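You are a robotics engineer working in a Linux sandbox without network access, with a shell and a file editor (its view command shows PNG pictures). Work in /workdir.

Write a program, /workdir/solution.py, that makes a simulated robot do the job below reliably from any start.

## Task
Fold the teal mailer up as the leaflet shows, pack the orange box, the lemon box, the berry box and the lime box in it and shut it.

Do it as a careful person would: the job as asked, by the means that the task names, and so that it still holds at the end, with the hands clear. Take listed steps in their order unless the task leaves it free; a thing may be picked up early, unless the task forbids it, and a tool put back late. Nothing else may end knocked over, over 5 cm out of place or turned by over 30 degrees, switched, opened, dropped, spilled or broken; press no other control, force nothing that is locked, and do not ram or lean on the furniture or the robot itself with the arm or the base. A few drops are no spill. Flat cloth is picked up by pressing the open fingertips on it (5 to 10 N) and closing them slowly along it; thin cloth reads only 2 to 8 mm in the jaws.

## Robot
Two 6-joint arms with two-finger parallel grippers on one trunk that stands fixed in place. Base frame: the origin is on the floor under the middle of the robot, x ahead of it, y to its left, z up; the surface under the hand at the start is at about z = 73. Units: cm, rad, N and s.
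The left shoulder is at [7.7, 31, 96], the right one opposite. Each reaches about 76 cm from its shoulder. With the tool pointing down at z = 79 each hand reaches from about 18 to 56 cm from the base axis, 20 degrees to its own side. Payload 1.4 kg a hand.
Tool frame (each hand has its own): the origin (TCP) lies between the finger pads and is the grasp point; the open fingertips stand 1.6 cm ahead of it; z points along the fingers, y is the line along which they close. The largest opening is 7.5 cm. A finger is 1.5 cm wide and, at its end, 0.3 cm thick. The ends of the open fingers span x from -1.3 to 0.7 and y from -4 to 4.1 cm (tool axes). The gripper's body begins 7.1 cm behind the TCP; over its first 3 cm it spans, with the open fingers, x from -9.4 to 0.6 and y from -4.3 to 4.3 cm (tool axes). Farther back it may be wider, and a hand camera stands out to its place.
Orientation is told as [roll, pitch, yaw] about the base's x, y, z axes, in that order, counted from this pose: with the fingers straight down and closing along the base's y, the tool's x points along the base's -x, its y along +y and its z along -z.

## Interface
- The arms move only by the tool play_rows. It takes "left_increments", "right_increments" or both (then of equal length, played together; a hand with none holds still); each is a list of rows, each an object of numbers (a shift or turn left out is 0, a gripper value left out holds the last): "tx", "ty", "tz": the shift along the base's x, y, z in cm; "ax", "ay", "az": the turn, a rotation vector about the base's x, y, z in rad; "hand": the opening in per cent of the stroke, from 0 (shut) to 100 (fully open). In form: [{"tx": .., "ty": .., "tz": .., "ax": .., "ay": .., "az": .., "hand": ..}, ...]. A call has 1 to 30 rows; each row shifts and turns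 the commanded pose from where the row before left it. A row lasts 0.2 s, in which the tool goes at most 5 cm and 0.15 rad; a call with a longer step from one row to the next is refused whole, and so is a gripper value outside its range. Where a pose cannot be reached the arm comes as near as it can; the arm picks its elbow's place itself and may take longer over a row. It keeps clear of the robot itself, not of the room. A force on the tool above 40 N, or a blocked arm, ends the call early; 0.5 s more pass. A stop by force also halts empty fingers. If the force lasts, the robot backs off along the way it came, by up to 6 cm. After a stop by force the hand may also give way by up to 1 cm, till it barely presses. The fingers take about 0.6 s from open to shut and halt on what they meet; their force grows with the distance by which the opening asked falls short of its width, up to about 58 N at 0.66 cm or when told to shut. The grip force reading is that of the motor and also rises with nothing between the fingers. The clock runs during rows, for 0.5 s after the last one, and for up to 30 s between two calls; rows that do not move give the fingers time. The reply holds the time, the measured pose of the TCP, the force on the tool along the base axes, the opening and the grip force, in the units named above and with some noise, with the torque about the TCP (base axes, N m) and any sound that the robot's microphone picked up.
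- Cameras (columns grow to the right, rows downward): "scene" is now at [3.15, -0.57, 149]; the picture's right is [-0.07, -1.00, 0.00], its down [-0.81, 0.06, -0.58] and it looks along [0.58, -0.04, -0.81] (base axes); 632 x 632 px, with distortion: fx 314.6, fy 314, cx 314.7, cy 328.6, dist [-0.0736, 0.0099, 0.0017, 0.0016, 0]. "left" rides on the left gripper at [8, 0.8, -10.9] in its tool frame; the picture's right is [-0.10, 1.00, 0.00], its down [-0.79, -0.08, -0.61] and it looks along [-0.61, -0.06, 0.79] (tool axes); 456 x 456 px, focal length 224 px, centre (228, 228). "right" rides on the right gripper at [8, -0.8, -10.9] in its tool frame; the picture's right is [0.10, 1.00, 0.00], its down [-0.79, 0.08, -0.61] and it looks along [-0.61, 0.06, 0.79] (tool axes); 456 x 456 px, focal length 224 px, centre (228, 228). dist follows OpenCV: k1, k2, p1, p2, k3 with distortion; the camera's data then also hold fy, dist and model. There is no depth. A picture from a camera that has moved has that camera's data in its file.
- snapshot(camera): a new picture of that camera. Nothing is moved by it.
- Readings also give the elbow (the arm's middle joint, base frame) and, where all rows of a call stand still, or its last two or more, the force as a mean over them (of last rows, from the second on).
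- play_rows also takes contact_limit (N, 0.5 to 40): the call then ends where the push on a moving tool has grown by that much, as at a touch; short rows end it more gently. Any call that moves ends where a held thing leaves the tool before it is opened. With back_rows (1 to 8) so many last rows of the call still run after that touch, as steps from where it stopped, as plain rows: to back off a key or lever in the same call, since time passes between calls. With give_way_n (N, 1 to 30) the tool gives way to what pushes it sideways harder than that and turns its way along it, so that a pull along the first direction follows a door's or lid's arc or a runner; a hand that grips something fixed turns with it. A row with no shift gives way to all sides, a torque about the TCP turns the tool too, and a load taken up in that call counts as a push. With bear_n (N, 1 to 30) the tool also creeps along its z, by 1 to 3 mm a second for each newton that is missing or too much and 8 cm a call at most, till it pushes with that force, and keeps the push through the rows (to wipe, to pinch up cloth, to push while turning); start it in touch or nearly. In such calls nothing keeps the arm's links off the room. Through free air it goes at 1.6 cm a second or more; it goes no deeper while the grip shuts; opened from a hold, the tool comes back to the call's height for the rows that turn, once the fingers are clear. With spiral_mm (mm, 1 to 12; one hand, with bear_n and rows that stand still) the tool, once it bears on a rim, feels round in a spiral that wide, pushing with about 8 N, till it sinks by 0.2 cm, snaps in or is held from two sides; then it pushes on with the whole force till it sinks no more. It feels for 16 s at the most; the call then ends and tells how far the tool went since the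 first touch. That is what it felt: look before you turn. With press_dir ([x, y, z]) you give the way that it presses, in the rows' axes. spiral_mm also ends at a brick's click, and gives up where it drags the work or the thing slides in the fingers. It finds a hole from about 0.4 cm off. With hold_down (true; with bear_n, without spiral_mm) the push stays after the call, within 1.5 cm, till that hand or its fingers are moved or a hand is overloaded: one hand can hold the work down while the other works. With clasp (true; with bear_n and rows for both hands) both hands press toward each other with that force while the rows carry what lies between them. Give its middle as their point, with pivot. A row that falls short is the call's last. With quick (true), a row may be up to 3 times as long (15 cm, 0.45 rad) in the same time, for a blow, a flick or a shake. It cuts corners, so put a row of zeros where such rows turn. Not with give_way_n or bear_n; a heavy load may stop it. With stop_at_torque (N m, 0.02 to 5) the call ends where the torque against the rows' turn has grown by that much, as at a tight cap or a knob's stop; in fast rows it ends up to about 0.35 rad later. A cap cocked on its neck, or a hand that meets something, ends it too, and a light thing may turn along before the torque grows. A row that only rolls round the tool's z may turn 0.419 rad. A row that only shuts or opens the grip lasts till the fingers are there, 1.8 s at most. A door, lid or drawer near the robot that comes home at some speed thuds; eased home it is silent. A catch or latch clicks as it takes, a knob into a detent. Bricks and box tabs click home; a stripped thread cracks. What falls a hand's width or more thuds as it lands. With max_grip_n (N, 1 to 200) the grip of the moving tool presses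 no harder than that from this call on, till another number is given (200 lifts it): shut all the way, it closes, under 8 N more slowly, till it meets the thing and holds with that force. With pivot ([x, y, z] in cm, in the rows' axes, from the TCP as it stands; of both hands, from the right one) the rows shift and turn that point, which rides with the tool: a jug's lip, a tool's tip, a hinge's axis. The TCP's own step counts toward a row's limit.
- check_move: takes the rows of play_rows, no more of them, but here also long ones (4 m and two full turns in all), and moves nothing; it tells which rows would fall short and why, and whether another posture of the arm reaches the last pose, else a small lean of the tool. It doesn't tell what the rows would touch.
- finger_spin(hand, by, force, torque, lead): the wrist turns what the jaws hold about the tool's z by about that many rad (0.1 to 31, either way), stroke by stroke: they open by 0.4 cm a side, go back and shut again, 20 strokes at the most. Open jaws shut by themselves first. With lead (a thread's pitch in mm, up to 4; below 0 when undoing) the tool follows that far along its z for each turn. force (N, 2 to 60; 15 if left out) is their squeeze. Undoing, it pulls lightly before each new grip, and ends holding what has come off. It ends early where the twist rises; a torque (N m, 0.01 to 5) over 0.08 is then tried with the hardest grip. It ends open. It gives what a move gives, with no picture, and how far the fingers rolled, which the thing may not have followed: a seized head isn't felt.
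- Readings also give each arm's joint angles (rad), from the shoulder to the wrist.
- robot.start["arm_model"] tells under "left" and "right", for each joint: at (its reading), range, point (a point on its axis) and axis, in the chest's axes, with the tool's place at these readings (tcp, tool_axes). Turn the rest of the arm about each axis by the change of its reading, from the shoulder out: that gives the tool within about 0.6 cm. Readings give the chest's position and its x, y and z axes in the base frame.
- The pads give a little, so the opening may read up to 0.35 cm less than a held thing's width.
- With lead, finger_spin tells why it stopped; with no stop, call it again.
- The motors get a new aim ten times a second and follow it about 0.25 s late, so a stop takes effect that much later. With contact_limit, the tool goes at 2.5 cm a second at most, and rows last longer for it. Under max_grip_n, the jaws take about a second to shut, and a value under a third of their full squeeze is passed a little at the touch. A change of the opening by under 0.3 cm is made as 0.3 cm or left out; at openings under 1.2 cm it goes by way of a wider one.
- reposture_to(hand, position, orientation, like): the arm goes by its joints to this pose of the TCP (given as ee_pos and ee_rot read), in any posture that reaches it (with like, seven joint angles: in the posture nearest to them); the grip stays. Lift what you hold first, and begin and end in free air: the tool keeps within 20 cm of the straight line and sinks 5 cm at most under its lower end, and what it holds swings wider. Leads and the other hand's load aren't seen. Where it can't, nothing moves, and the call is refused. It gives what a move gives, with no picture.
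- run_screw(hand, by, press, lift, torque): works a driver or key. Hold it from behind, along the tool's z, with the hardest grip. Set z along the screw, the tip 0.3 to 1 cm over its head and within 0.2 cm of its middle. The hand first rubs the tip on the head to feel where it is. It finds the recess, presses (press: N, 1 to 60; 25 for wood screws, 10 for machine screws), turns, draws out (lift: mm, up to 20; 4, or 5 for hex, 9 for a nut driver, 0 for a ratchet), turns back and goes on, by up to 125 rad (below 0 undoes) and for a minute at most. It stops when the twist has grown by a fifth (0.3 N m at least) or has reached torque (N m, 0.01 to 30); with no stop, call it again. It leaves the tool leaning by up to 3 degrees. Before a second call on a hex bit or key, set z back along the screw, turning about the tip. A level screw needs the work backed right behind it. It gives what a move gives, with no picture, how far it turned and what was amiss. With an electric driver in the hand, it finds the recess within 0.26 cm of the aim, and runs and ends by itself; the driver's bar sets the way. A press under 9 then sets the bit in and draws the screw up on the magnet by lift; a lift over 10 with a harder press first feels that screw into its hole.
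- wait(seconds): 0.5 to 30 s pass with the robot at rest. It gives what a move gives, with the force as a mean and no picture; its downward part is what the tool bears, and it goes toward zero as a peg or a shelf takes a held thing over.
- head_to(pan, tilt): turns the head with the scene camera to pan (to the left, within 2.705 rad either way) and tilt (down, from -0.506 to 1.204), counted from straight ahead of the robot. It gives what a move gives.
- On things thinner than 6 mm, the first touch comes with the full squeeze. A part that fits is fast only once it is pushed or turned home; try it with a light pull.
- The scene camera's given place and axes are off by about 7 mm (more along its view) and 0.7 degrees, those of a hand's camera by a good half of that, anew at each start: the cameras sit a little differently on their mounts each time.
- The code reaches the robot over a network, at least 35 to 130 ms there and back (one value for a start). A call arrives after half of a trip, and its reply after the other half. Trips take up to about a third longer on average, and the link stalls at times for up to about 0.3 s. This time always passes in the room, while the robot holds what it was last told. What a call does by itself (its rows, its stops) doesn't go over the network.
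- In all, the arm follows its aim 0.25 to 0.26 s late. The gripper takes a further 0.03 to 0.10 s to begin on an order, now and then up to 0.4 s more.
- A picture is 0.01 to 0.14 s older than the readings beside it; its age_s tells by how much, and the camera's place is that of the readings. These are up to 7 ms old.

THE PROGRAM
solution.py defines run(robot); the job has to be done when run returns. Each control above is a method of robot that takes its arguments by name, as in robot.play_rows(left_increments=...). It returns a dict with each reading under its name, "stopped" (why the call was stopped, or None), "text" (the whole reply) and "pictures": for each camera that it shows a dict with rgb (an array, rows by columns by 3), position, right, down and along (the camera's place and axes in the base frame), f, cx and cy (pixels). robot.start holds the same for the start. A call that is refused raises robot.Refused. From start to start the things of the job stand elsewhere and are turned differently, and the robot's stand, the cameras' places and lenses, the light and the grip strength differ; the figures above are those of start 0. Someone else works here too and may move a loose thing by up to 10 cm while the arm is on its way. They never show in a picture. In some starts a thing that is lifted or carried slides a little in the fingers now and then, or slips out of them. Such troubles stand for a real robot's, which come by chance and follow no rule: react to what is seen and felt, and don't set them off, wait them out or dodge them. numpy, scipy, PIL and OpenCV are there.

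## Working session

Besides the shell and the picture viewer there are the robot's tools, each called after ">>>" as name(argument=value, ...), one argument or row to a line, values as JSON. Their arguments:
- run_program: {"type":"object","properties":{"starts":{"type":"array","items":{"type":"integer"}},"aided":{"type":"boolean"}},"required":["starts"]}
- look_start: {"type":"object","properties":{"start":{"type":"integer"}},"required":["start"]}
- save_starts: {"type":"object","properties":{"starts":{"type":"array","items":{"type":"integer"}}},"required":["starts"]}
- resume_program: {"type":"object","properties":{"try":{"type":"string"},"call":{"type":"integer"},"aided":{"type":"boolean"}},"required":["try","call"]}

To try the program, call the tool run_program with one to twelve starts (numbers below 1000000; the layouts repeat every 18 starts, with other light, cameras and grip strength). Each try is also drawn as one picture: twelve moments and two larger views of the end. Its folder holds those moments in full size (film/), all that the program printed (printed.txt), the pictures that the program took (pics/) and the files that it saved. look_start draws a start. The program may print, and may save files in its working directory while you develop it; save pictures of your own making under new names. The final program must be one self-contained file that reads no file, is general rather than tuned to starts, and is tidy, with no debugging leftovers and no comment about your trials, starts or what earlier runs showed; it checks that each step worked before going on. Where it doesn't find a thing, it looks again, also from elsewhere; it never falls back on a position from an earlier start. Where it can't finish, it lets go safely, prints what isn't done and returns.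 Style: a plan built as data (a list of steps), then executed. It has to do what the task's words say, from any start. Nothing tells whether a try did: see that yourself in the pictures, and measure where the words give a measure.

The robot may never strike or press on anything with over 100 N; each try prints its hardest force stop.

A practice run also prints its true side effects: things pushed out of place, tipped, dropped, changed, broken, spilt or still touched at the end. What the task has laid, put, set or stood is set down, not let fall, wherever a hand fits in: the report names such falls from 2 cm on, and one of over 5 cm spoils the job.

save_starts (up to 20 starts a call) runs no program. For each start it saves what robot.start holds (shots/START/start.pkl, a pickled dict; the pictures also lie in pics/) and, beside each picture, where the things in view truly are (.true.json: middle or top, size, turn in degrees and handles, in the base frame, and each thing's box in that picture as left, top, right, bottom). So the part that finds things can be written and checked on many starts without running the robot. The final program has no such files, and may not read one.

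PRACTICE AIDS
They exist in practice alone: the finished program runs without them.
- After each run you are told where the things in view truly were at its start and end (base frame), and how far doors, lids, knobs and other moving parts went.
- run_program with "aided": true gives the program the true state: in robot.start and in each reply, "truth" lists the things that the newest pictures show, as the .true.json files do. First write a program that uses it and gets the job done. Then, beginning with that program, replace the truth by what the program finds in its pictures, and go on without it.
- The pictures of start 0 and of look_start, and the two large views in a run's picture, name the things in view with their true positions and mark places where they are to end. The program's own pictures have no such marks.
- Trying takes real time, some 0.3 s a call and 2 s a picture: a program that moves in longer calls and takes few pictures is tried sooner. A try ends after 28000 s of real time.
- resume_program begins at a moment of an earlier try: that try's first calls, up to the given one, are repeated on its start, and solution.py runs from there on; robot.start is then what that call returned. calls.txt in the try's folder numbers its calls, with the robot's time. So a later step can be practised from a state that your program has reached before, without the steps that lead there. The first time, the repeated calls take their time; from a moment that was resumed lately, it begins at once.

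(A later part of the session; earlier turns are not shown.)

```bash
cd /workdir && wc -l src/*.py dev/*.py && cat src/a_geom.py src/c_robot.py
```

```text
   193 src/a_geom.py
   162 src/b_vision.py
   124 src/b_wstate.py
   128 src/b_xboxes.py
   271 src/c_robot.py
    53 src/d_cal.py
    70 src/d_watch.py
   425 src/e_job.py
   158 src/f_pack.py
   126 src/g_plan.py
    28 dev/an2.py
    47 dev/base.py
    29 dev/cal0.py
     8 dev/crop.py
    72 dev/dbg.py
    15 dev/dims.py
    61 dev/dry.py
    25 dev/e1.py
    30 dev/e2.py
    20 dev/e3.py
    28 dev/e4.py
    36 dev/e5.py
    32 dev/e6.py
    22 dev/e7.py
     6 dev/ed.py
     9 dev/film.py
    72 dev/fit0.py
    79 dev/harness.py
    37 dev/job.py
    20 dev/k.py
    45 dev/lab.py
    63 dev/lib0.py
    99 dev/off.py
     9 dev/peek.py
    37 dev/rec.py
     8 dev/show.py
    18 dev/t_find.py
    20 dev/util.py
    28 dev/x1.py
    28 dev/x10.py
    11 dev/x2.py
    24 dev/x3.py
    15 dev/x4.py
    43 dev/x5.py
    26 dev/x6.py
    29 dev/x7.py
    31 dev/x8.py
   103 dev/x9.py
  3023 total
import copy
import itertools
import re
from collections import namedtuple
from contextlib import contextmanager

import cv2
import numpy as np
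from scipy.ndimage import map_coordinates
from scipy.optimize import least_squares
from scipy.spatial.transform import Rotation

SIDES = {"left": -1, "right": 1}        # sign of each hand's side along the mailer's length
TABLE_Z = 73.0
UP = np.array([0.0, 0.0, 1.0])


class Trouble(Exception):
    """A step could not be done."""


# ---------------------------------------------------------------- geometry

def turn(vector):
    return cv2.Rodrigues(np.asarray(vector, float))[0]


def turn_vector(matrix):
    return Rotation.from_matrix(matrix).as_rotvec()


def about(axis, degrees):
    return turn(np.asarray(axis, float) * np.radians(degrees))


def unit(vector):
    vector = np.asarray(vector, float)
    return vector / np.linalg.norm(vector, axis=-1, keepdims=True)


def wrap(degrees, period=360.0):
    return (degrees + period / 2) % period - period / 2


FINGERS_DOWN = np.diag([-1.0, 1.0, -1.0])


def read_rotation(angles):
    return Rotation.from_euler("xyz", angles).as_matrix() @ FINGERS_DOWN


# ---------------------------------------------------------------- the mailer
# Flat coordinates (cm): u along the floor's length, v toward the lid, w out of the inner face.

CARD = 0.16
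WALL = 5.0              # height of the walls
HALF_V = 4.89           # creases of the front and back wall
EAR_U = 8.05            # creases of the ears
SIDE_U = 8.28           # creases of the outer side walls
LID_U = 7.46            # creases of the lid's wings
LID = 9.58              # depth of the lid


def _panels():
    """name: (parent, point on the crease, crease axis, outline), parents first."""
    def both(half):
        return half + [(-u, v) for u, v in reversed(half)]

    notch = [(1.1 * np.cos(a), -9.9 + 1.05 * np.sin(a)) for a in np.radians([70, 35, 0])]
    panels = {
        "floor": (None, (0, 0), (1, 0), both([(SIDE_U, -HALF_V), (SIDE_U, HALF_V)])),
        "front": ("floor", (0, -HALF_V), (-1, 0), both(notch + [(EAR_U, -9.9), (EAR_U, -HALF_V)])),
        "back": ("floor", (0, HALF_V), (1, 0), both([(EAR_U, HALF_V), (EAR_U, 9.89)])),
        "lid": ("back", (0, 9.89), (1, 0), both([(LID_U, 9.89), (LID_U, 19.47)])),
        "tuck": ("lid", (0, 19.47), (1, 0),
                 both([(7.0, 19.47), (7.0, 22.0), (6.75, 22.95), (6.0, 23.7), (5.0, 23.95)])),
    }
    ear = [(EAR_U, 5.08), (12.15, 5.08), (12.5, 5.45), (12.5, 8.05), (10.2, 9.6), (EAR_U, 9.72)]
    right = {
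        "front ear": ("front", EAR_U, [(u, -v) for u, v in reversed(ear)]),
        "back ear": ("back", EAR_U, ear),
        "outer": ("floor", SIDE_U, [(SIDE_U, -4.9), (13.29, -4.9), (13.29, 4.9), (SIDE_U, 4.9)]),
        "rim": ("{} outer", 13.29, [(13.29, -4.65), (13.76, -4.65), (13.76, 4.65), (13.29, 4.65)]),
        "inner": ("{} rim", 13.76, [(13.76, -4.62), (18.58, -4.32), (18.58, 4.32), (13.76, 4.62)]),
        "wing": ("lid", LID_U, [(LID_U, 10.0), (8.7, 10.5), (9.7, 11.3), (10.7, 12.5),
                                (11.58, 14.1), (11.58, 17.6), (LID_U, 19.0)]),
    }
    for side, s in SIDES.items():
        for name, (parent, crease, outline) in right.items():
            outline = [(s * u, v) for u, v in outline][::s]
            panels[f"{side} {name}"] = (parent.format(side), (s * crease, 0), (0, -s), outline)
    return {name: (parent, np.r_[point, 0.0], np.r_[axis, 0.0], np.c_[outline, np.zeros(len(outline))])
            for name, (parent, point, axis, outline) in panels.items()}


PANELS = _panels()
PLACE = ("x", "y", "yaw")


class Mailer:
    """Where the mailer lies (x, y, yaw) and how far each crease is folded, all angles in degrees."""

    def __init__(self, values):
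        self.values = {name: 0.0 for name in PANELS if name != "floor"} | values

    def __getitem__(self, key):
        return self.values[key]

    def but(self, changes):
        return Mailer(self.values | changes)

    def moved(self, keys, steps):
        return self.but({key: self[key] + step for key, step in zip(keys, steps)})

    @property
    def axes(self):
        return about(UP, self["yaw"])

    @property
    def origin(self):
        return np.array([self["x"], self["y"], TABLE_Z])

    def place(self, point):
        """From the mailer's axes (u, v, height over the table) to the base frame."""
        return np.asarray(point, float) @ self.axes.T + self.origin

    def local(self, point):
        return (np.asarray(point, float) - self.origin) @ self.axes

    def frames(self):
        """For each panel, the rotation and shift that take its flat coordinates to the base frame."""
        frames = {"floor": (self.axes, self.origin + UP * CARD / 2)}
        for name, (parent, point, axis, _) in PANELS.items():
            if parent:
                rot, shift = frames[parent]
                fold = about(axis, self[name])
                frames[name] = (rot @ fold, shift + rot @ (point - fold @ point))
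        return frames

    def outlines(self):
        return {name: PANELS[name][3] @ rot.T + shift for name, (rot, shift) in self.frames().items()}


# ---------------------------------------------------------------- arm kinematics

JOINTS = [0, 1, 3, 4, 5, 6]


class Chain:
    """The six joints of one arm."""

    def __init__(self, start, side):
        model = start["arm_model"][side]
        chest = np.array(start["chest position"], float)
        self.zero = np.array(model["at"])[JOINTS]
        self.limits = np.array(model["range"])[JOINTS]
        self.points = np.array(model["point"])[JOINTS] + chest
        self.axes = unit(np.array(model["axis"])[JOINTS])
        self.tcp = np.array(model["tcp"]) + chest
        self.tool = Rotation.from_matrix(np.array(model["tool_axes"]).T).as_matrix()

    def adjusted(self, offsets, shift, tilt):
        """This chain with offsets in its joints, and with its shoulder shifted and tilted."""
        chain, rot, shoulder = copy.copy(self), turn(np.r_[tilt, 0.0]), self.points[0]
        chain.zero, chain.axes, chain.tool = self.zero - offsets, self.axes @ rot.T, rot @ self.tool
        chain.points, chain.tcp = ((p - shoulder) @ rot.T + shoulder + shift for p in (self.points, self.tcp))
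        return chain

    def links(self, q):
        """The TCP, the tool's axes, and a point and the direction of each joint's axis."""
        rot, shift, points, axes = np.eye(3), np.zeros(3), [], []
        for point, axis, angle in zip(self.points, self.axes, q - self.zero):
            points.append(rot @ point + shift)
            axes.append(rot @ axis)
            step = turn(axis * angle)
            shift = shift + rot @ (point - step @ point)
            rot = rot @ step
        return rot @ self.tcp + shift, rot @ self.tool, np.array(points), np.array(axes)

    def pose(self, q):
        return self.links(q)[:2]

    def solve(self, position, rotation, q, lever=20.0):
        """Joint angles near q for a pose, and by how much (cm) they miss it."""
        for _ in range(60):
            tcp, tool, points, axes = self.links(q)
            miss = np.r_[position - tcp, lever * cv2.Rodrigues(rotation @ tool.T)[0].ravel()]
            if np.linalg.norm(miss) < 0.005:
                break
            jac = np.vstack([np.cross(axes, tcp - points).T, lever * axes.T])
            step = np.linalg.solve(jac.T @ jac + 0.5 * np.eye(6), jac.T @ miss)
            q = q + step * min(1.0, 0.4 / np.abs(step).max())
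        return q, np.linalg.norm(miss)


# ---------------------------------------------------------------- the arms

TIP = np.array([0.0, 0.0, 1.6])                 # end of the shut fingers, tool frame
STROKE = 7.5
STIFFNESS = np.array([80.0, 70.0, 80.0, 10.0, 10.0, 10.0])              # N m / rad
FRICTION = np.array([0.004, 0.014, 0.0125, 0.009, 0.007, 0.0065])       # rad that a joint trails by
BACKLASH = np.array([0.0025, 0.001, 0.001, 0.001, 0.0017, 0.0015])      # rad that a link trails its motor by
SAG = np.array([0.0, -0.005, 0.003, 0.003, 0.0, 0.0])
BODY_LIMITS = (([0.0, 0.0, -21.6], 23.0), ([10.0, 0.0, -12.5], 18.5))   # wrist and camera: least x
MIDDLE = np.array([0.6, 0.6, 1.6, 0.9, 1.57, 0.0])                      # a posture to start searches from


class Pose:
    """Where the fingertip is to be, the tool's axes, and the force (N) and torque (N cm) it is to exert there.

    pace is the way (cm) per row on the straight line to this pose; with None the joints swing straight there.
    """

    def __init__(self, tip, axes, force=(0, 0, 0), opening=None, pace=2.0):
        self.tip, self.axes, self.opening, self.pace = np.array(tip, float), axes, opening, pace
        self.force = np.r_[force, np.zeros(6 - len(force))]

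    def shifted(self, shift, force=(0, 0, 0), opening=None, pace=2.0):
        return Pose(self.tip + shift, self.axes, force, opening, pace)

    @property
    def room(self):
        """How much nearer to the robot's chest the wrist and the camera may come."""
        return min((self.tip + self.axes @ point)[0] - least for point, least in BODY_LIMITS)

    def backed(self, way):
        """This pose drawn back along the fingers, as far as the robot's chest allows."""
        shift = -way * self.axes[:, 2]
        shift[0] = max(shift[0], min(-self.room, 0))
        return self.shifted(shift, opening=self.opening)

    def swung(self):
        return self.shifted(0, opening=self.opening, pace=None)

    def toward(self, other, share):
        axes = turn(share * turn_vector(other.axes @ self.axes.T)) @ self.axes
        return Pose(self.tip + share * (other.tip - self.tip), axes,
                    self.force + share * (other.force - self.force), other.opening)

    def rows_to(self, other, pace):
        """How many rows the way to another pose takes."""
        angle = np.linalg.norm(turn_vector(other.axes @ self.axes.T))
        return max(np.linalg.norm(other.tip - self.tip) / pace, angle / min(0.13, 0.04 + 0.045 * pace),
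                   np.linalg.norm(other.force[:3] - self.force[:3]) / 8)


class Arm:
    """One arm: its calibration, its readings and what it was last told."""

    def __init__(self, start, side):
        self.side, self.chain = side, Chain(start, side)
        self.true, self.mount = self.chain, np.zeros(6)
        self.read(start)
        self.forget_aim()

    def read(self, reply):
        self.joints = np.array(reply[f"{self.side}_joint angles"], float)[JOINTS]
        self.opening = reply[f"{self.side}_opening"]
        self.told = (np.array(reply[f"{self.side}_ee_pos"], float), read_rotation(reply[f"{self.side}_ee_rot"]))

    def forget_aim(self):
        """Take the arm's present place for its aim, as the robot does after a stop."""
        self.aim = self.told
        self.wanted, self.lead, self.trim = self.joints.copy(), np.zeros(6), np.zeros(6)
        self.force = np.zeros(6)

    def pose_at(self, joints):
        tcp, axes = self.true.pose(joints)
        return Pose(tcp + axes @ TIP, axes)

    @property
    def pose(self):
        return self.pose_at(self.joints)

    @property
    def goal(self):
        return self.pose_at(self.wanted).shifted(0, self.force)

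    def solve(self, pose, near=None, margin=0.03):
        """The joint readings for a pose, or None where it is out of reach."""
        q, miss = self.true.solve(pose.tip - pose.axes @ TIP, pose.axes, MIDDLE if near is None else near)
        low, high = self.chain.limits.T
        inside = (q > low + margin).all() and (q < high - margin).all() and q[2] > 0.35 + margin
        return q if miss < 0.05 and inside else None

    def reaches(self, poses, margin=0.1):
        return all(pose.room > 0 and self.solve(pose, margin=margin) is not None for pose in poses)

    def easy_axes(self, points):
        """The most upright axes, the camera toward the shoulder, in which the fingertip gets to all the points."""
        away = np.mean(points, 0) - self.chain.points[0]
        yaw = np.degrees(np.arctan2(-away[1], -away[0]))
        for pitch in (0, 10, 20, 30, 38):
            axes = tool_axes(yaw, pitch)
            if self.reaches((Pose(point, axes) for point in points), 0.2):
                break
        return axes

    def tip_jacobian(self, joints):
        tcp, tool, points, axes = self.true.links(joints)
        return np.c_[np.cross(axes, tcp + tool @ TIP - points), axes].T

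    def track(self, poses):
        """(joints, force, opening) for each row of the way through the poses."""
        rows, last, joints = [], self.goal, self.wanted
        for pose in poses:
            if pose.pace is None:
                first, joints = joints, self.reach(pose)
                way = [self.pose_at(first + k / 8 * (joints - first)) for k in range(9)]
                count = 1 + int(8 * max(a.rows_to(b, 4.0) for a, b in zip(way, way[1:])))
                rows += [(first + k / count * (joints - first), pose.force, pose.opening) for k in range(1, count + 1)]
            else:
                count = 1 + int(last.rows_to(pose, pose.pace))
                for k in range(1, count + 1):
                    between = last.toward(pose, k / count)
                    joints = self.reach(between, joints)
                    rows.append((joints, between.force, between.opening))
            last = pose
        return rows

    def reach(self, pose, near=None):
        joints = self.solve(pose, near, margin=0.0)
        if joints is None:
            raise Trouble(f"the {self.side} hand cannot reach {pose.tip.round(1)}")
        return joints

    def advance(self, joints, force):
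        """Move the aim so that the joints come to these angles against friction and a force; gives the step."""
        self.lead = np.clip(self.lead + 3 * (joints - self.wanted), -FRICTION, FRICTION)
        self.wanted, self.force = joints, force
        bend = self.tip_jacobian(joints).T @ force / 100 / STIFFNESS
        low, high = self.chain.limits.T
        aim = self.chain.pose(np.clip(joints + self.lead + self.trim + bend - SAG, low + 0.01, high - 0.01))
        step = np.r_[aim[0] - self.aim[0], turn_vector(aim[1] @ self.aim[1].T)]
        self.aim = aim
        return step


def row_at(rows, share):
    """The row of (joints, force, opening) at a share of the way through a track."""
    place = max(share * len(rows) - 1, 0)
    (joints, force, _), after = rows[int(place)], rows[min(int(np.ceil(place)), len(rows) - 1)]
    return joints + place % 1 * (after[0] - joints), force + place % 1 * (after[1] - force), after[2]


class Rig:
    """The robot: moves the calibrated arms and takes pictures."""

    def __init__(self, robot):
        self.robot = robot
        self.arms = {side: Arm(robot.start, side) for side in SIDES}
        self.errors = np.zeros(40)          # of the scene camera and of both arms, as calibrated
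        self.reply, self.clicks = robot.start, 0

    def take(self, reply):
        self.reply = reply
        self.clicks += "click" in str(reply.get("heard"))
        for arm in self.arms.values():
            arm.read(reply)

    def play(self, tracks, holding=False, **options):
        """Play rows of (joints, force, opening), for one arm or for both at once."""
        count = max(len(rows) for rows in tracks.values())
        waiting = [{side: row_at(rows, (k + 1) / count) for side, rows in tracks.items()} for k in range(count)]
        while waiting:
            played, done = {side: [] for side in tracks}, []
            for number, rows in enumerate(waiting):
                if len(done) > 24:
                    break
                steps = {side: self.arms[side].advance(*row[:2]) for side, row in rows.items()}
                parts = 1 + int(max(max(np.linalg.norm(s[:3]) / 4.9, np.linalg.norm(s[3:]) / 0.148)
                                    for s in steps.values()))
                done += [number + 1] * parts
                for side, step in steps.items():
                    row = dict(zip(("tx", "ty", "tz", "ax", "ay", "az"), map(float, step / parts)))
                    if rows[side][2] is not None:
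                        row["hand"] = float(np.clip(100 * rows[side][2] / STROKE, 0, 100))
                    played[side] += [row] * parts
            self.take(self.robot.play_rows(**{f"{side}_increments": rows for side, rows in played.items()}, **options))
            stop = self.reply["stopped"]
            if stop and "left the tool" in stop and not holding:
                for side in tracks:
                    self.arms[side].aim = self.arms[side].told
                waiting = waiting[done[int(re.search(r"row (\d+)", stop).group(1)) - 1] - 1:]
            elif stop:
                for side in tracks:
                    self.arms[side].forget_aim()
                raise Trouble(f"a move was cut short: {stop}")
            elif "out of reach" in self.reply["text"]:
                raise Trouble("a pose was out of reach")
            else:
                waiting = waiting[done[-1]:]

    def move(self, side, *poses, **options):
        self.move_both({side: poses}, **options)

    def wait(self, seconds):
        self.take(self.robot.wait(seconds=seconds))

    def move_both(self, paths, **options):
        for side, poses in paths.items():
            if poses[0].pace is None:
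                self.arms[side].trim = np.zeros(6)
        self.play({side: self.arms[side].track(poses) for side, poses in paths.items()}, **options)

    def move_together(self, stages):
        """Move hands through lists of poses, stage by stage, so that they begin and end each stage at once."""
        for paths in zip(*stages.values()):
            self.move_both(dict(zip(stages, paths)))

    def settle(self, *sides, within=0.12, tries=3):
        """Take out what the free hands still miss their goals by."""
        for _ in range(tries):
            arms = [self.arms[side] for side in sides]
            arms = [arm for arm in arms if np.linalg.norm(arm.pose.tip - arm.goal.tip) > within]
            if not arms:
                return
            for arm in arms:
                miss = arm.wanted - arm.joints
                moving = np.abs(miss) > 0.0015
                arm.trim = np.clip(np.where(moving, arm.trim + miss * 0.8, arm.trim), -2 * FRICTION, 2 * FRICTION)
                arm.lead = np.where(moving & (miss * arm.lead < 0), 0.6 * FRICTION * np.sign(miss), arm.lead)
            self.play({arm.side: [(arm.wanted, arm.force, None)] for arm in arms})

    def look(self, camera):
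        picture = self.robot.snapshot(camera=camera)["pictures"][camera]
        view = View(camera, picture)
        if camera in self.arms:
            view.ride_on(self.arms[camera])
        self.place_camera(view)
        return view

    def place_camera(self, view):
        """Put a view's camera where the calibration has it."""
        position, axes = view.told
        if view.camera in self.arms:
            arm = self.arms[view.camera]
            tcp, tool = arm.true.pose(view.joints)
            view.position, view.axes = tcp + tool @ (position + arm.mount[:3]), tool @ turn(arm.mount[3:]) @ axes
        else:
            view.position, view.axes = position + self.errors[:3], turn(self.errors[3:6]) @ axes


def tool_axes(yaw, pitch=0.0, lean=0.0, toward=0.0):
    """Fingers down with the camera on the side `yaw`, that side dipped by `pitch`, then leaned to point `toward`."""
    side = about(UP, toward) @ [1.0, 0.0, 0.0]
    return about(np.cross(side, UP), lean) @ about(UP, yaw) @ about([0, 1, 0], pitch) @ np.diag([1.0, -1.0, -1.0])


class Stance:
    """A way to hold a hand at the mailer. Places and angles are written for the right hand, mirrored for the left."""

    def __init__(self, mailer, side, yaw=0.0, pitch=0.0, lean=0.0, toward=90.0):
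        sign, axes = SIDES[side], tool_axes(yaw, pitch, lean, toward)
        self.origin, self.frame = mailer.origin, mailer.axes * [sign, 1, 1]
        self.axes = self.frame @ axes * [1, sign, 1]
        self.corner = 0.55 * np.clip(pitch / 10, -1, 1) * self.axes[:, 0]      # the fingertip's lower corner
        self.across = -self.frame @ axes[:, 1]

    def at(self, point, force=(0, 0, 0), opening=None, pace=2.0, finger=0.0):
        """The pose with the fingertip, or a finger that far along the jaws' line, at a point (u, v, height)."""
        lever, force = self.corner + finger * self.across, self.frame @ np.asarray(force, float)
        return Pose(self.origin + self.frame @ np.asarray(point, float) - lever, self.axes,
                    np.r_[force, np.cross(lever, force)], opening, pace)
```

```bash
cd /workdir && cat src/e_job.py
```

```text
# ---------------------------------------------------------------- poses at the mailer

OTHER = {"left": "right", "right": "left"}
EAR_STANDS = 80                         # least angle of an ear that a side wall can be rolled over
FOLLOW = 0.8                            # share of the fingers' way that a blank dragged by them goes
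GAP = 7.8                               # between the open fingertips

# Where a hand holds the card down: spot (u, v), stance, opening, force.
ON_FLOOR_FRONT = ((6, -2), (0, 38, 5, 90), 0, 15)
ON_FLOOR_BACK = ((6, 1.5), (0, 35, 12, 90), 0, 15)
ON_FLOOR_INSIDE = ((3.3, 0), (-90, 34, 16, 180), 0, 14)
ON_SIDE_FLAP = ((17.3, 0), (0, 38, 0, 90), STROKE, 22)

# Ways of a fingertip along a panel's outer face: crease angle, u, v, clearance, stance.
UNDER_LID = [(0, 8.6, 14.5, 0, -90, 0, 55, 180), (15, 8.3, 14.5, 0, -90, 0, 58, 180),
             (50, 8.3, 14, 0, -90, 0, 60, 180), (80, 8.3, 13.5, 0.1, -90, -5, 55, 180),
             (100, 8.3, 13, 0.1, -90, -5, 50, 180)]
ONTO_LID = [(40, 8.3, 14, 0, -90, 0, 60, 180), (58, 8.3, 14, 0.1, -90, -5, 60, 180), (78, 5, 13.5, 0.4, -90, -8, 57, 180)]
BEHIND_BACK = [(62, 5, 11, 1.2, -90, -14, 60, 180), (90, 5, 11, 0.4, -90, -5, 55, 180),
               (105, 5, 11, 0.3, -90, -3, 51, 180), (125, 5, 11, 0.2, -90, 0, 45, 180), (151, 5, 11, 0.1, -90, 10, 35, 180)]
BEHIND_FRONT = [(15, 5.5, -9.5, 0.75, 0, 35, 28, 90), (45, 5.5, -9.2, 0.7, 0, 35, 28, 90),
                (65, 5.5, -8.9, 0.45, 0, 35, 25, 90), (90, 5.5, -8.7, 0.35, 0, 35, 20, 90),
                (130, 5.5, -8.7, 0.3, 0, 35, 15, 90), (156, 5.5, -8.8, 0.2, 0, 35, 15, 90)]
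BEHIND_EAR = {
    "back": [(-22, 11.6, 5.9, 0.5, 187, -31, 8, -90), (0, 11.6, 5.9, 0.4, 187, -31, 8, -90),
             (25, 11.6, 6.2, 0.4, 187, -31, -8, -90), (60, 11.6, 6.5, 0.3, 187, -29, -27, -90),
             (90, 11.6, 6.3, 0.3, 187, -27, -31, -90), (136, 11.6, 5.7, 0.4, 187, -24, -31, -90)],
    "front": [(-22, 11.6, -5.9, 0.5, 187, -24, 22, 90), (0, 11.6, -5.9, 0.4, 187, -24, 22, 90),
              (25, 11.6, -6.2, 0.4, 187, -24, 18, 90), (60, 11.6, -6.5, 0.3, 187, -24, 10, 90),
              (90, 11.6, -6.3, 0.3, 187, -24, 5, 90), (136, 11.6, -5.7, 0.4, 187, -24, 0, 90)]}
BEHIND_WALL = {"front": [(angle, 6, -8.6, 0.3, 0, 35, 20, 90) for angle in (55, 94)],
               "back": [(angle, 5.5, 8.9, 0.3, -90, -5, 55, 180) for angle in (55, 94)]}

# Rolling a side over: outer wall's angle, inner wall's angle to it, way along the inner wall, clearance,
# pitch, lean, and room between the second finger and the outer wall (jaws shut where it is below 0).
ROLL = [(3, 22, 1.9, 0.5, 0, 50, -9), (20, 32, 2.1, 0.35, 0, 50, -9), (50, 42, 2.6, 0.25, 8, 54, -9),
        (78, 55, 3.0, 0.15, 22, 52, -9), (81, 58, 3.05, 0.14, 24, 49, 0.6), (93, 72, 3.3, 0.1, 34, 36, 0.6),
        (92, 95, 3.3, 0.1, 38, 18, 0.1), (90, 125, 3.5, 0.1, 38, 3, 0), (90, 150, 3.9, 0.05, 38, 0, 0),
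        (90, 162, 3.9, 0, 38, 0, 0)]


def stays(angle):
    """The angle that a crease springs back to from this one."""
    return 0.6 * (angle - 15)


def outside(mailer, side, panel, u, v, clear):
    """A point off a panel's outer face and the direction into that face, as the hand on that side sees them."""
    rot, shift = mailer.frames()[panel]
    mirror = np.array([SIDES[side], 1, 1])
    point = mailer.local(rot @ (np.array([u, v, -clear]) * mirror) + shift)
    return point * mirror, rot[:, 2] @ mailer.axes * mirror


def arc(mailer, side, panel, keys, first, last, stiffness=0.0):
    """Poses of a fingertip that follows a panel from one crease angle to another.

    It leans on the panel as hard as a crease of that stiffness (N cm per degree) pushes back.
    """
    keys, poses, (_, crease, axis, _) = np.array(keys, float), [], PANELS[panel]
    for angle in np.linspace(first, last, 2 + int(abs(last - first) / 5)):
        u, v, clear, *stance = (np.interp(angle, keys[:, 0], column) for column in keys.T[1:])
        point, inward = outside(mailer.but({panel: angle}), side, panel, u, v, clear)
        point[2] = max(point[2], 0.4)
        lever = np.linalg.norm(np.cross([SIDES[side] * u, v, 0] - crease, axis))
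        push = stiffness * max(angle - max(mailer[panel], stays(angle)), 0) / lever
        poses.append(Stance(mailer, side, *stance).at(point, push * inward, opening=0, pace=0.8))
    return poses


def roll_pose(mailer, side, outer, fold, along, clear, pitch, lean, room):
    """One finger on the inner side wall; the other one, once the jaws are open, outside the outer wall."""
    folded = mailer.but({f"{side} outer": outer, f"{side} rim": fold / 2, f"{side} inner": fold / 2})
    point, inward = outside(folded, side, f"{side} inner", 13.76 + along, -1.0, clear)
    point[2] = max(point[2], 0.3)
    gap = 0 if room < 0 else (SIDE_U + 0.1 + room - point[0]) / np.cos(np.radians(lean))
    return Stance(mailer, side, -90, pitch, lean, 180).at(point, inward * min(0.9, 0.3 + outer / 120), gap, 0.7, -gap / 2)


def flap_grip(mailer, side, panel, opening=0, pitch=45):
    """The jaws on both faces of a wing, or of the tuck flap."""
    upright = mailer.but({"back": 90, "lid": 0, panel: 0})
    u, height, pitch = (4.8, 16.66, 41) if panel == "tuck" else (LID_U + 2.1, 10.6, pitch)
    pose = Stance(upright, side, 0, pitch).at([u, HALF_V, height])
    (rot0, shift0), (rot, shift) = upright.frames()[panel], mailer.frames()[panel]
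    return Pose(rot @ rot0.T @ (pose.tip - shift0) + shift, rot @ rot0.T @ pose.axes, opening=opening)


def straddle(mailer, side, panel, spot, stance, clear=0.1, least=0.0, force=0.0):
    """One finger at a spot on the outer face of a wing or the tuck flap, the other one on the lid."""
    stance = Stance(mailer, side, *stance)
    if panel != "tuck":
        stance.corner = -stance.corner
    point, _ = outside(mailer, side, panel, *spot, clear)
    rot, shift = mailer.frames()["lid"]
    gap = ((shift - stance.origin - stance.frame @ point) @ rot[:, 2] - 0.1) / (stance.across @ rot[:, 2])
    gap = max(gap, least)
    return stance.at(point, force * unit([0, HALF_V, WALL - 2] - point * [0, 1, 1]), gap, 0.7, -gap / 2)


def over_wing(mailer, side, wing, lid, clear=0.15, least=0.0):
    folded, stance = mailer.but({f"{side} wing": wing, "lid": lid}), (20, 42, np.clip(lid + 10, 10, 52), 90)
    return straddle(folded, side, f"{side} wing", (LID_U + 2.7, 17.2 - lid / 60), stance, clear, least)


def over_tuck(mailer, lid, tuck, along=3.1, **options):
    return straddle(mailer.but({"lid": lid, "tuck": tuck}), "right", "tuck", (1.5, 19.47 + along), (0, 45, 32, 90), **options)


def on_lid(mailer, lid, u, force=0.0):
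    point, inward = outside(mailer.but({"lid": lid}), "left", "lid", u, 17.4, 0.15)
    return Stance(mailer, "left", 0, 51).at(point, force * inward, 0, 0.6)


def on_side_wall(mailer, side, opening=0):
    return Stance(mailer, side, -90, 43).at([EAR_U, -1.8, 3.4], opening=opening)


def box_grip(bottom, axes, pitch, height=0.8):
    """The jaws across a box with this middle of its underside and these axes, the camera toward its x."""
    hand = axes @ tool_axes(0, pitch)
    return Pose(bottom + axes @ [0.4, 0, height] - 0.55 * min(pitch / 10, 1) * hand[:, 0], hand)


# ---------------------------------------------------------------- folding

class Folder(Watcher):
    """Slides the mailer about and folds its creases."""

    def approach(self, paths, **options):
        """Swing hands to the first poses of their paths, see that the mailer is still there, and go on."""
        self.rig.move_both({side: [path[0].swung()] for side, path in paths.items()}, **options)
        if not self.touching:
            self.confirm()
        self.touching |= set(paths)
        self.rig.move_both({side: path[1:] for side, path in paths.items()})
        self.rig.settle(*paths)

    def withdraw(self, *sides, opening=None):
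        """Ease off, back the hands out along their fingers and take them to their lookouts."""
        goals = {side: self.rig.arms[side].goal for side in sides}
        self.rig.move_both({side: [goal.shifted(0, opening=opening)] * (3 if opening else 1)
                            + [goal.shifted(0.4 * UP), goal.shifted(0.4 * UP).backed(8)] for side, goal in goals.items()})
        self.touching -= set(sides)
        self.look_out(*sides)

    @contextmanager
    def holding(self, side, spot, stance, opening, force):
        """Keep the card down with one hand."""
        stance, spot = Stance(self.mailer, side, *stance), np.r_[spot, 0.15]
        self.approach({side: [stance.at(spot, opening=opening).backed(8), stance.at(spot + UP)]})
        self.rig.move(side, stance.at(spot, -2 * UP, pace=0.4), stance.at(spot, -force * UP))
        yield
        self.withdraw(side)

    def stroke(self, goal, spots):
        """Press fingertips on these spots of the card and slide it toward a goal; it follows only in part."""
        mailer, ways = self.mailer, {}
        centre, swing = mailer.place(CENTRE), wrap(goal["yaw"] - mailer["yaw"])
        for side, spot in spots.items():
            way = [centre + t * (goal.place(CENTRE) - centre) + about(UP, t * swing) @ (mailer.place(spot) - centre)
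                   for t in np.linspace(0, 1 / FOLLOW, 7)]
            axes = self.rig.arms[side].easy_axes(way) if mailer["back"] < 10 else Stance(mailer, side, 0, 38).axes
            ways[side] = [Pose(point - (0.55 * axes[:, 0] if axes[2, 0] < -0.1 else 0), axes, opening=0) for point in way]
        self.approach({side: [way[0].shifted(7 * UP, opening=0), way[0].shifted(UP)] for side, way in ways.items()})
        self.rig.move_together({side: (
            [way[0].shifted(0, -2 * UP, pace=0.4), way[0].shifted(0, -8 * UP)],
            [b.shifted(0, -8 * UP + 3.5 * unit(b.tip - a.tip), pace=1.0) for a, b in zip(way, way[1:])],
            [way[-1].shifted(0, -8 * UP), way[-1], way[-1].shifted(7 * UP)]) for side, way in ways.items()})
        self.touching.clear()

    def slide(self, place):
        """Take the mailer one stroke nearer to one of its working places."""
        mailer, final = self.mailer, self.table.places[place]
        if mailer["right outer"] > 45:
            self.approach({"right": [on_side_wall(mailer, "right", 3.5).backed(7), on_side_wall(mailer, "right", 3.5)]})
            self.rig.move("right", *[on_side_wall(mailer, "right")] * 6, max_grip_n=15)
            self.rig.move("right", on_side_wall(final, "right").shifted(0, pace=0.7))
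            self.rig.settle("right")
            self.withdraw("right", opening=3)
            goal = final
        else:
            goal = next_stop(mailer, final)
            swing, shift = wrap(goal["yaw"] - mailer["yaw"]), goal.place(CENTRE) - mailer.place(CENTRE)
            if mailer["back"] > 10:
                spots = {side: np.array([16.8 * sign, 0, 0.15]) for side, sign in SIDES.items()}
            elif np.linalg.norm(shift) > 4:
                side = "left" if (mailer.place(CENTRE) + shift / 2)[1] > 0 else "right"
                near = mailer.local([34, -6 * SIDES[side], TABLE_Z] - shift) - CENTRE
                spots = {side: CENTRE + near * [1, 1, 0] * min(1, 5 / np.linalg.norm(near))}
            else:
                across = about(UP, -90 - mailer["yaw"] - swing / FOLLOW / 2)[:, 0]
                spots = {side: CENTRE + min(11, on_card(sign * across) - 1.5) * sign * across for side, sign in SIDES.items()}
            self.stroke(goal, spots)
        return {key: goal[key] for key in PLACE}

    def lift_edge(self, sides, panel, crease, way, length, least=8, target=45):
        """Raise a flat panel's edge: one finger stands on the card, the other one carries the edge round it.

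        crease is the point (u, v) of the crease to work at, way the direction (degrees) from there to the edge.
        """
        rig, first = self.rig, np.clip(self.mailer[panel], 0, 15)
        out, gap, press = about(UP, way)[:, 0], GAP - 0.8, 14
        behind = gap - length * np.cos(np.radians(first))
        anchor, rate = np.r_[crease, 0.1] - behind * out, length / (length + behind)

        def pose(roll, gap, force, share=0.0, opening=None, lift=0.0, pace=2.0):
            """The hand rolled about the standing finger; the other one takes a share of the force."""
            along = np.cos(np.radians(roll - 1.2)) * out + np.sin(np.radians(roll - 1.2)) * UP
            dip = max(pitch, np.interp(roll, (5, 25), (0, 28)))
            stance = Stance(self.mailer, "right", 0 if way % 180 else -90, dip, roll - 1.2, way)
            return stance.at(anchor + lift * UP + share * gap * along, -force * UP, opening, pace, out.sum() * gap * (share - 0.5))

        for pitch, side in itertools.product(range(least, 40, 4), sides):
            arm = rig.arms[side]
            if arm.reaches((pose(roll, GAP, 0, lift=lift) for roll in (0, 10, 20, 30) for lift in (0, 6)), 0.25):
                break
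        self.rest(OTHER[side])
        self.approach({side: [pose(0, GAP, 0, opening=STROKE, lift=6), pose(0, GAP, 0, lift=0.7)]}, max_grip_n=9)
        rig.move(side, pose(0, GAP, 2, 0.5, pace=0.3), pose(0, GAP, press / 2, 0.3), pose(0, GAP, press, 0.3))
        rig.move(side, *[pose(0, gap, press, 0.3, gap - 2.8)] * 7)
        for angles in np.array_split(np.arange(first + 3, target + 1, 3.0), 3):
            path = []
            for angle in angles:
                roll = rate * (angle - first)
                gap = behind * np.cos(np.radians(roll)) + length * np.cos(np.radians(angle - roll))
                path.append(pose(roll, gap, min(press + roll, 21), 0, gap - 2.8))
            rig.move(side, *path, holding=True)
            if arm.opening < gap - 2.2:
                break
        else:
            rig.wait(4)
        roll = min(roll, rate * max(stays(target) - first, 0))
        rig.move(side, pose(roll, gap, press), pose(roll, GAP, 6, 0, STROKE), pose(roll, GAP, 3), pose(roll, GAP, 0, lift=0.5),
                 pose(roll, GAP, 0, lift=4), pose(0, GAP, 0, lift=6))
        self.touching.clear()

    def sweep(self, side, panel, keys, stiffness, dwell, entry, mailer=None):
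        """Push a panel past its place, let the crease set, and ease it back; entry lists offsets to come in by."""
        mailer, frame = mailer or self.mailer, Stance(self.mailer, side).frame
        top = keys[-1][0]
        way = arc(mailer, side, panel, keys, max(keys[0][0], mailer[panel] - 20), top, stiffness)
        self.approach({side: [way[0].shifted(frame @ offset, opening=0) for offset in entry]})
        self.rig.move(side, *way)
        self.rig.wait(dwell)
        way = arc(mailer, side, panel, keys, top, max(keys[0][0], stays(top) - 8))
        self.rig.move(side, *way, *(way[-1].shifted(frame @ offset) for offset in entry[::-1]))

    def raise_back(self):
        """Slip a finger in under the raised wing and bring up the back wall by the lid."""
        rig, mailer, stance = self.rig, self.mailer, Stance(self.mailer, "right", -90, 0, 55, 180)
        with self.holding("left", *ON_FLOOR_FRONT):
            self.approach({"right": [stance.at([14.5, 14.5, 6], opening=0), stance.at([13.5, 14.5, 1])]})
            rig.move("right", stance.at([13.5, 14.5, 0.25], -UP, pace=0.4), stance.at([11, 14.5, 0.25], -UP, pace=0.6),
                     *arc(mailer, "right", "back", UNDER_LID, 0, 95, 0.15))
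            rig.wait(2)
            rig.move("right", *arc(mailer, "right", "back", UNDER_LID, 95, 40))
        with self.holding("left", *ON_SIDE_FLAP):
            rig.move("right", *arc(mailer, "right", "back", ONTO_LID + BEHIND_BACK[2:], 40, 151, 0.15))
            rig.wait(10)
            way = arc(mailer, "right", "back", BEHIND_BACK, 151, 73)
            rig.move("right", *way, way[-1].shifted(mailer.axes @ [9, 0, 2]))
            self.look_out("right")

    def crease_back(self):
        with self.holding("left", *ON_SIDE_FLAP):
            self.sweep("right", "back", BEHIND_BACK, 0.15, 10, [(8.8, -0.3, 0.3), (4, 0.2, 0.2)])
            self.look_out("right")

    def crease_front(self):
        with self.holding("left", *ON_FLOOR_BACK):
            self.sweep("right", "front", BEHIND_FRONT, 0.15, 10, [(0, -1.8, 6), (0, -1.5, 0)])
            self.look_out("right")

    def crease_ears(self, side):
        with self.holding(OTHER[side], *ON_SIDE_FLAP):
            for wall, keys in BEHIND_EAR.items():
                ear = f"{side} {wall} ear"
                if self.mailer[ear] < EAR_STANDS:
                    self.sweep(side, ear, keys, 0.045, 7, [(5.5, 0, 6.5), (2.5, 0, 1.5)], self.mailer.but({wall: 88}))
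            self.look_out(side)

    def right_wall(self, wall):
        """Push a wall that leans outward upright again."""
        self.sweep("right", wall, BEHIND_WALL[wall], 0.15, 3, [(9.5, 0, 3), (4, 0, 1)] if wall == "back" else [(3, -2, 5), (0, 0, 1)])
        self.touching.clear()

    def take_flaps(self, flaps, **options):
        """Shut the jaws lightly on wings or the tuck flap."""
        grips = {side: flap_grip(self.mailer, side, panel, 4, **options) for side, panel in flaps.items()}
        self.approach({side: [grip.backed(6), grip] for side, grip in grips.items()})
        self.rig.move_both({side: [grip.shifted(0, opening=0)] * 6 for side, grip in grips.items()}, max_grip_n=8)

    def flatten_wing(self, side):
        wing = f"{side} wing"
        grips = [flap_grip(self.mailer.but({wing: angle, "back": back}), side, wing, pitch=40)
                 for angle, back in ((0, 85), (-20, 91), (0, 88))]
        self.take_flaps({side: wing}, pitch=40)
        self.rig.move(side, *grips[:2])
        self.rig.wait(4)
        self.rig.move(side, grips[2])
        self.withdraw(side, opening=3)

    def latch_side(self, side):
        """Roll a side wall up and over the ears, squeeze it flat and press its tabs into the floor."""
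        rig, mailer = self.rig, self.mailer
        low, top = Stance(mailer, side, -90, 0, 50, 180), Stance(mailer, side)
        with self.holding(OTHER[side], *ON_FLOOR_INSIDE):
            self.approach({side: [low.at([21.5, -1, 6], opening=0), low.at([20.5, -1, 1])]}, max_grip_n=10)
            rig.move(side, low.at([20, -1, 0.3], -0.5 * UP, pace=0.4), low.at([17, -1, 0.3], -0.5 * UP, pace=0.6))
            for first, last in zip(ROLL, ROLL[1:]):
                keys = [last] if first[-1] < 0 <= last[-1] else np.linspace(first, last, 6)[1:]
                rig.move(side, *(roll_pose(mailer, side, *key) for key in keys))
            _, v, height = mailer.local(rig.arms[side].pose.tip)
            squeeze = Pose(mailer.place([EAR_U * SIDES[side], v, height]), rig.arms[side].goal.axes)
            for grip, down in ((22, -3), (6, 9)):
                rig.move(side, *[squeeze.shifted(0, -down * UP, opening=0)] * 6, max_grip_n=grip)
            rig.move(side, squeeze, *[squeeze.shifted(0, opening=2.5)] * 3, squeeze.backed(7))
        rim = np.array([7.75, -0.3, 5.25])
        self.approach({side: [top.at(rim + [0, -2, 4], opening=0), top.at(rim + UP)]})
        rig.move(side, top.at(rim, -2 * UP, pace=0.4), *[top.at(rim, -10 * UP)] * 3)
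        rig.move(side, top.at(rim), top.at(rim + UP), top.at(rim + [2, -3, 5]))
        self.touching.clear()

    def crease_wings(self):
        """Take both wings and fold them in turn, so that each hand steadies the mailer for the other."""
        rig, last = self.rig, [self.mailer[f"{side} wing"] for side in SIDES]
        self.take_flaps({side: f"{side} wing" for side in SIDES})
        for angles in ((45, 45), (45, 110), (45, 62), (110, 50), (62, 62)):
            rig.move_both({side: [flap_grip(self.mailer.but({f"{side} wing": angle}), side, f"{side} wing")
                                  for angle in np.linspace(start, end, 8)[1:]] for side, start, end in zip(SIDES, last, angles)})
            if max(angles) > 100:
                rig.wait(6)
            last = angles
        self.withdraw(*SIDES, opening=3)

    def crease_tuck(self):
        rig, mailer = self.rig, self.mailer

        def grips(first, last):
            return [flap_grip(mailer.but({"lid": lid, "tuck": tuck}), "right", "tuck") for lid, tuck in np.linspace(first, last, 10)]

        self.approach({"left": [on_side_wall(mailer, "left", 3).backed(6), on_side_wall(mailer, "left", 3)]})
        rig.move("left", *[on_side_wall(mailer, "left")] * 6, max_grip_n=15)
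        self.take_flaps({"right": "tuck"})
        rig.move("right", *grips((mailer["lid"], mailer["tuck"]), (-25, 97)))
        rig.wait(8)
        rig.move("right", *grips((-25, 97), (-5, 60))[::3])
        self.withdraw("right", opening=3)
        self.withdraw("left", opening=3)

    def lower_lid(self):
        """Squeeze the wings in, bring the lid down till they are inside, and press it on so that it stays half shut."""
        rig, mailer, lid = self.rig, self.mailer, self.mailer["lid"]
        aside = {side: mailer.axes[:, 0] * 5 * sign for side, sign in SIDES.items()}
        first = {side: over_wing(mailer, side, mailer[f"{side} wing"], lid, 0.9, 3.8) for side in SIDES}
        self.approach({side: [pose.shifted(aside[side] + UP, opening=pose.opening), pose] for side, pose in first.items()})
        rig.move_both({side: [over_wing(mailer, side, wing, lid, 0.1, 3.3) for wing in np.linspace(mailer[f"{side} wing"], 101, 6)]
                       for side in SIDES})
        rig.move_both({side: [over_wing(mailer, side, 101, angle) for angle in np.linspace(lid, 53, 9)[1:]] for side in SIDES})
        away = {side: over_wing(mailer, side, 88, 50, 0.5, 3.5) for side in SIDES}
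        leave = {side: [pose, pose.shifted(aside[side] + 3 * UP), pose.shifted(aside[side] + 9 * UP)] for side, pose in away.items()}
        rig.move("left", *leave["left"])
        rig.move("left", on_lid(mailer, 50, 5).shifted(4 * UP, opening=0), on_lid(mailer, 45, 5), on_lid(mailer, 54, 5, 1))
        rig.move("right", *leave["right"])
        self.look_out("right")
        rig.move("left", on_lid(mailer, 62, 5, 1), on_lid(mailer, 69, 5, 1))
        rig.wait(3)
        rig.move("left", *(on_lid(mailer, angle, 5) for angle in (60, 48, 38)))
        self.withdraw("left")

    def tuck_in(self):
        """With one hand behind the mailer, bend the tuck flap back and lead it down behind the front wall."""
        rig, mailer, arm = self.rig, self.mailer, self.rig.arms["right"]
        lid, tuck, stop = mailer["lid"], mailer["tuck"], Stance(mailer, "left", 22, 54)
        behind = [stop.at([10, 7.5, 9], opening=0), stop.at([4, 7, 3.6]), stop.at([-0.7, 6.5, 3.4])]
        self.approach({"left": behind})
        rig.move("left", stop.at([-0.7, 5.3, 3.4], pace=0.5))
        first = over_tuck(mailer, lid, tuck, clear=0.6, least=5.5)
        self.approach({"right": [first.shifted(mailer.axes @ [5, 0, 6], opening=first.opening), first.shifted(3 * UP), first]})
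        rig.move("right", *(over_tuck(mailer, np.interp(angle, (tuck, 124), (lid, 54)), angle,
                                      least=np.interp(angle, (85, 110), (5, 0)), force=min((angle - tuck) / 30, 1.9))
                            for angle in np.linspace(tuck, 124, 8)))
        extra = -UP
        for angles in ((58, 122), (63, 119), (67, 116), (71, 112), (73, 109)):
            pose = over_tuck(mailer, *angles, force=1.7)
            pose.force[:3] += extra
            rig.move("right", pose)
            extra = np.clip(extra + 1.3 * (pose.tip - arm.pose.tip), -3, 3)
        pose = over_tuck(mailer, 73, 100, along=2.6)
        rig.move("right", pose.shifted(0, extra * UP, pose.opening), pose.shifted(0, extra * UP, pose.opening + 1.5))
        self.withdraw("right")
        rig.move("left", *behind[::-1])
        self.touching.clear()

    def press_lid(self):
        mailer = self.mailer
        first = on_lid(mailer, mailer["lid"] - 8, 0)
        self.approach({"left": [first.shifted(6 * UP, opening=0), first]})
        self.rig.move("left", *(on_lid(mailer, max(lid, mailer["lid"]), 0, force) for lid, force in ((76, 1), (83, 2), (90, 4), (90, 6))))
        self.rig.wait(5)
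        self.rig.move("left", on_lid(mailer, 90, 0), on_lid(mailer, 90, 0).shifted(7 * UP))
        self.touching.clear()


def on_card(direction):
    """How far the flat blank reaches from its middle in a direction."""
    outlines = [outline[:, :2].astype(np.float32) for *_, outline in PANELS.values()]
    for reach in np.arange(5, 14, 0.5):
        point = tuple((CENTRE + reach * direction)[:2])
        if max(cv2.pointPolygonTest(outline, point, True) for outline in outlines) < -0.4:
            break
    return reach


def next_stop(mailer, final):
    """Where one stroke is to take the blank: toward its place first, then round."""
    swing, shift = np.clip(wrap(final["yaw"] - mailer["yaw"]), -35, 35), final.place(CENTRE) - mailer.place(CENTRE)
    if np.linalg.norm(shift) > 4 and mailer["back"] < 10:
        swing, shift = 0, shift * min(1, 10 / np.linalg.norm(shift))
    turned = mailer.but({"yaw": mailer["yaw"] + swing})
    x, y, _ = turned.origin + mailer.place(CENTRE) + shift - turned.place(CENTRE)
    return turned.but({"x": x, "y": y})
```

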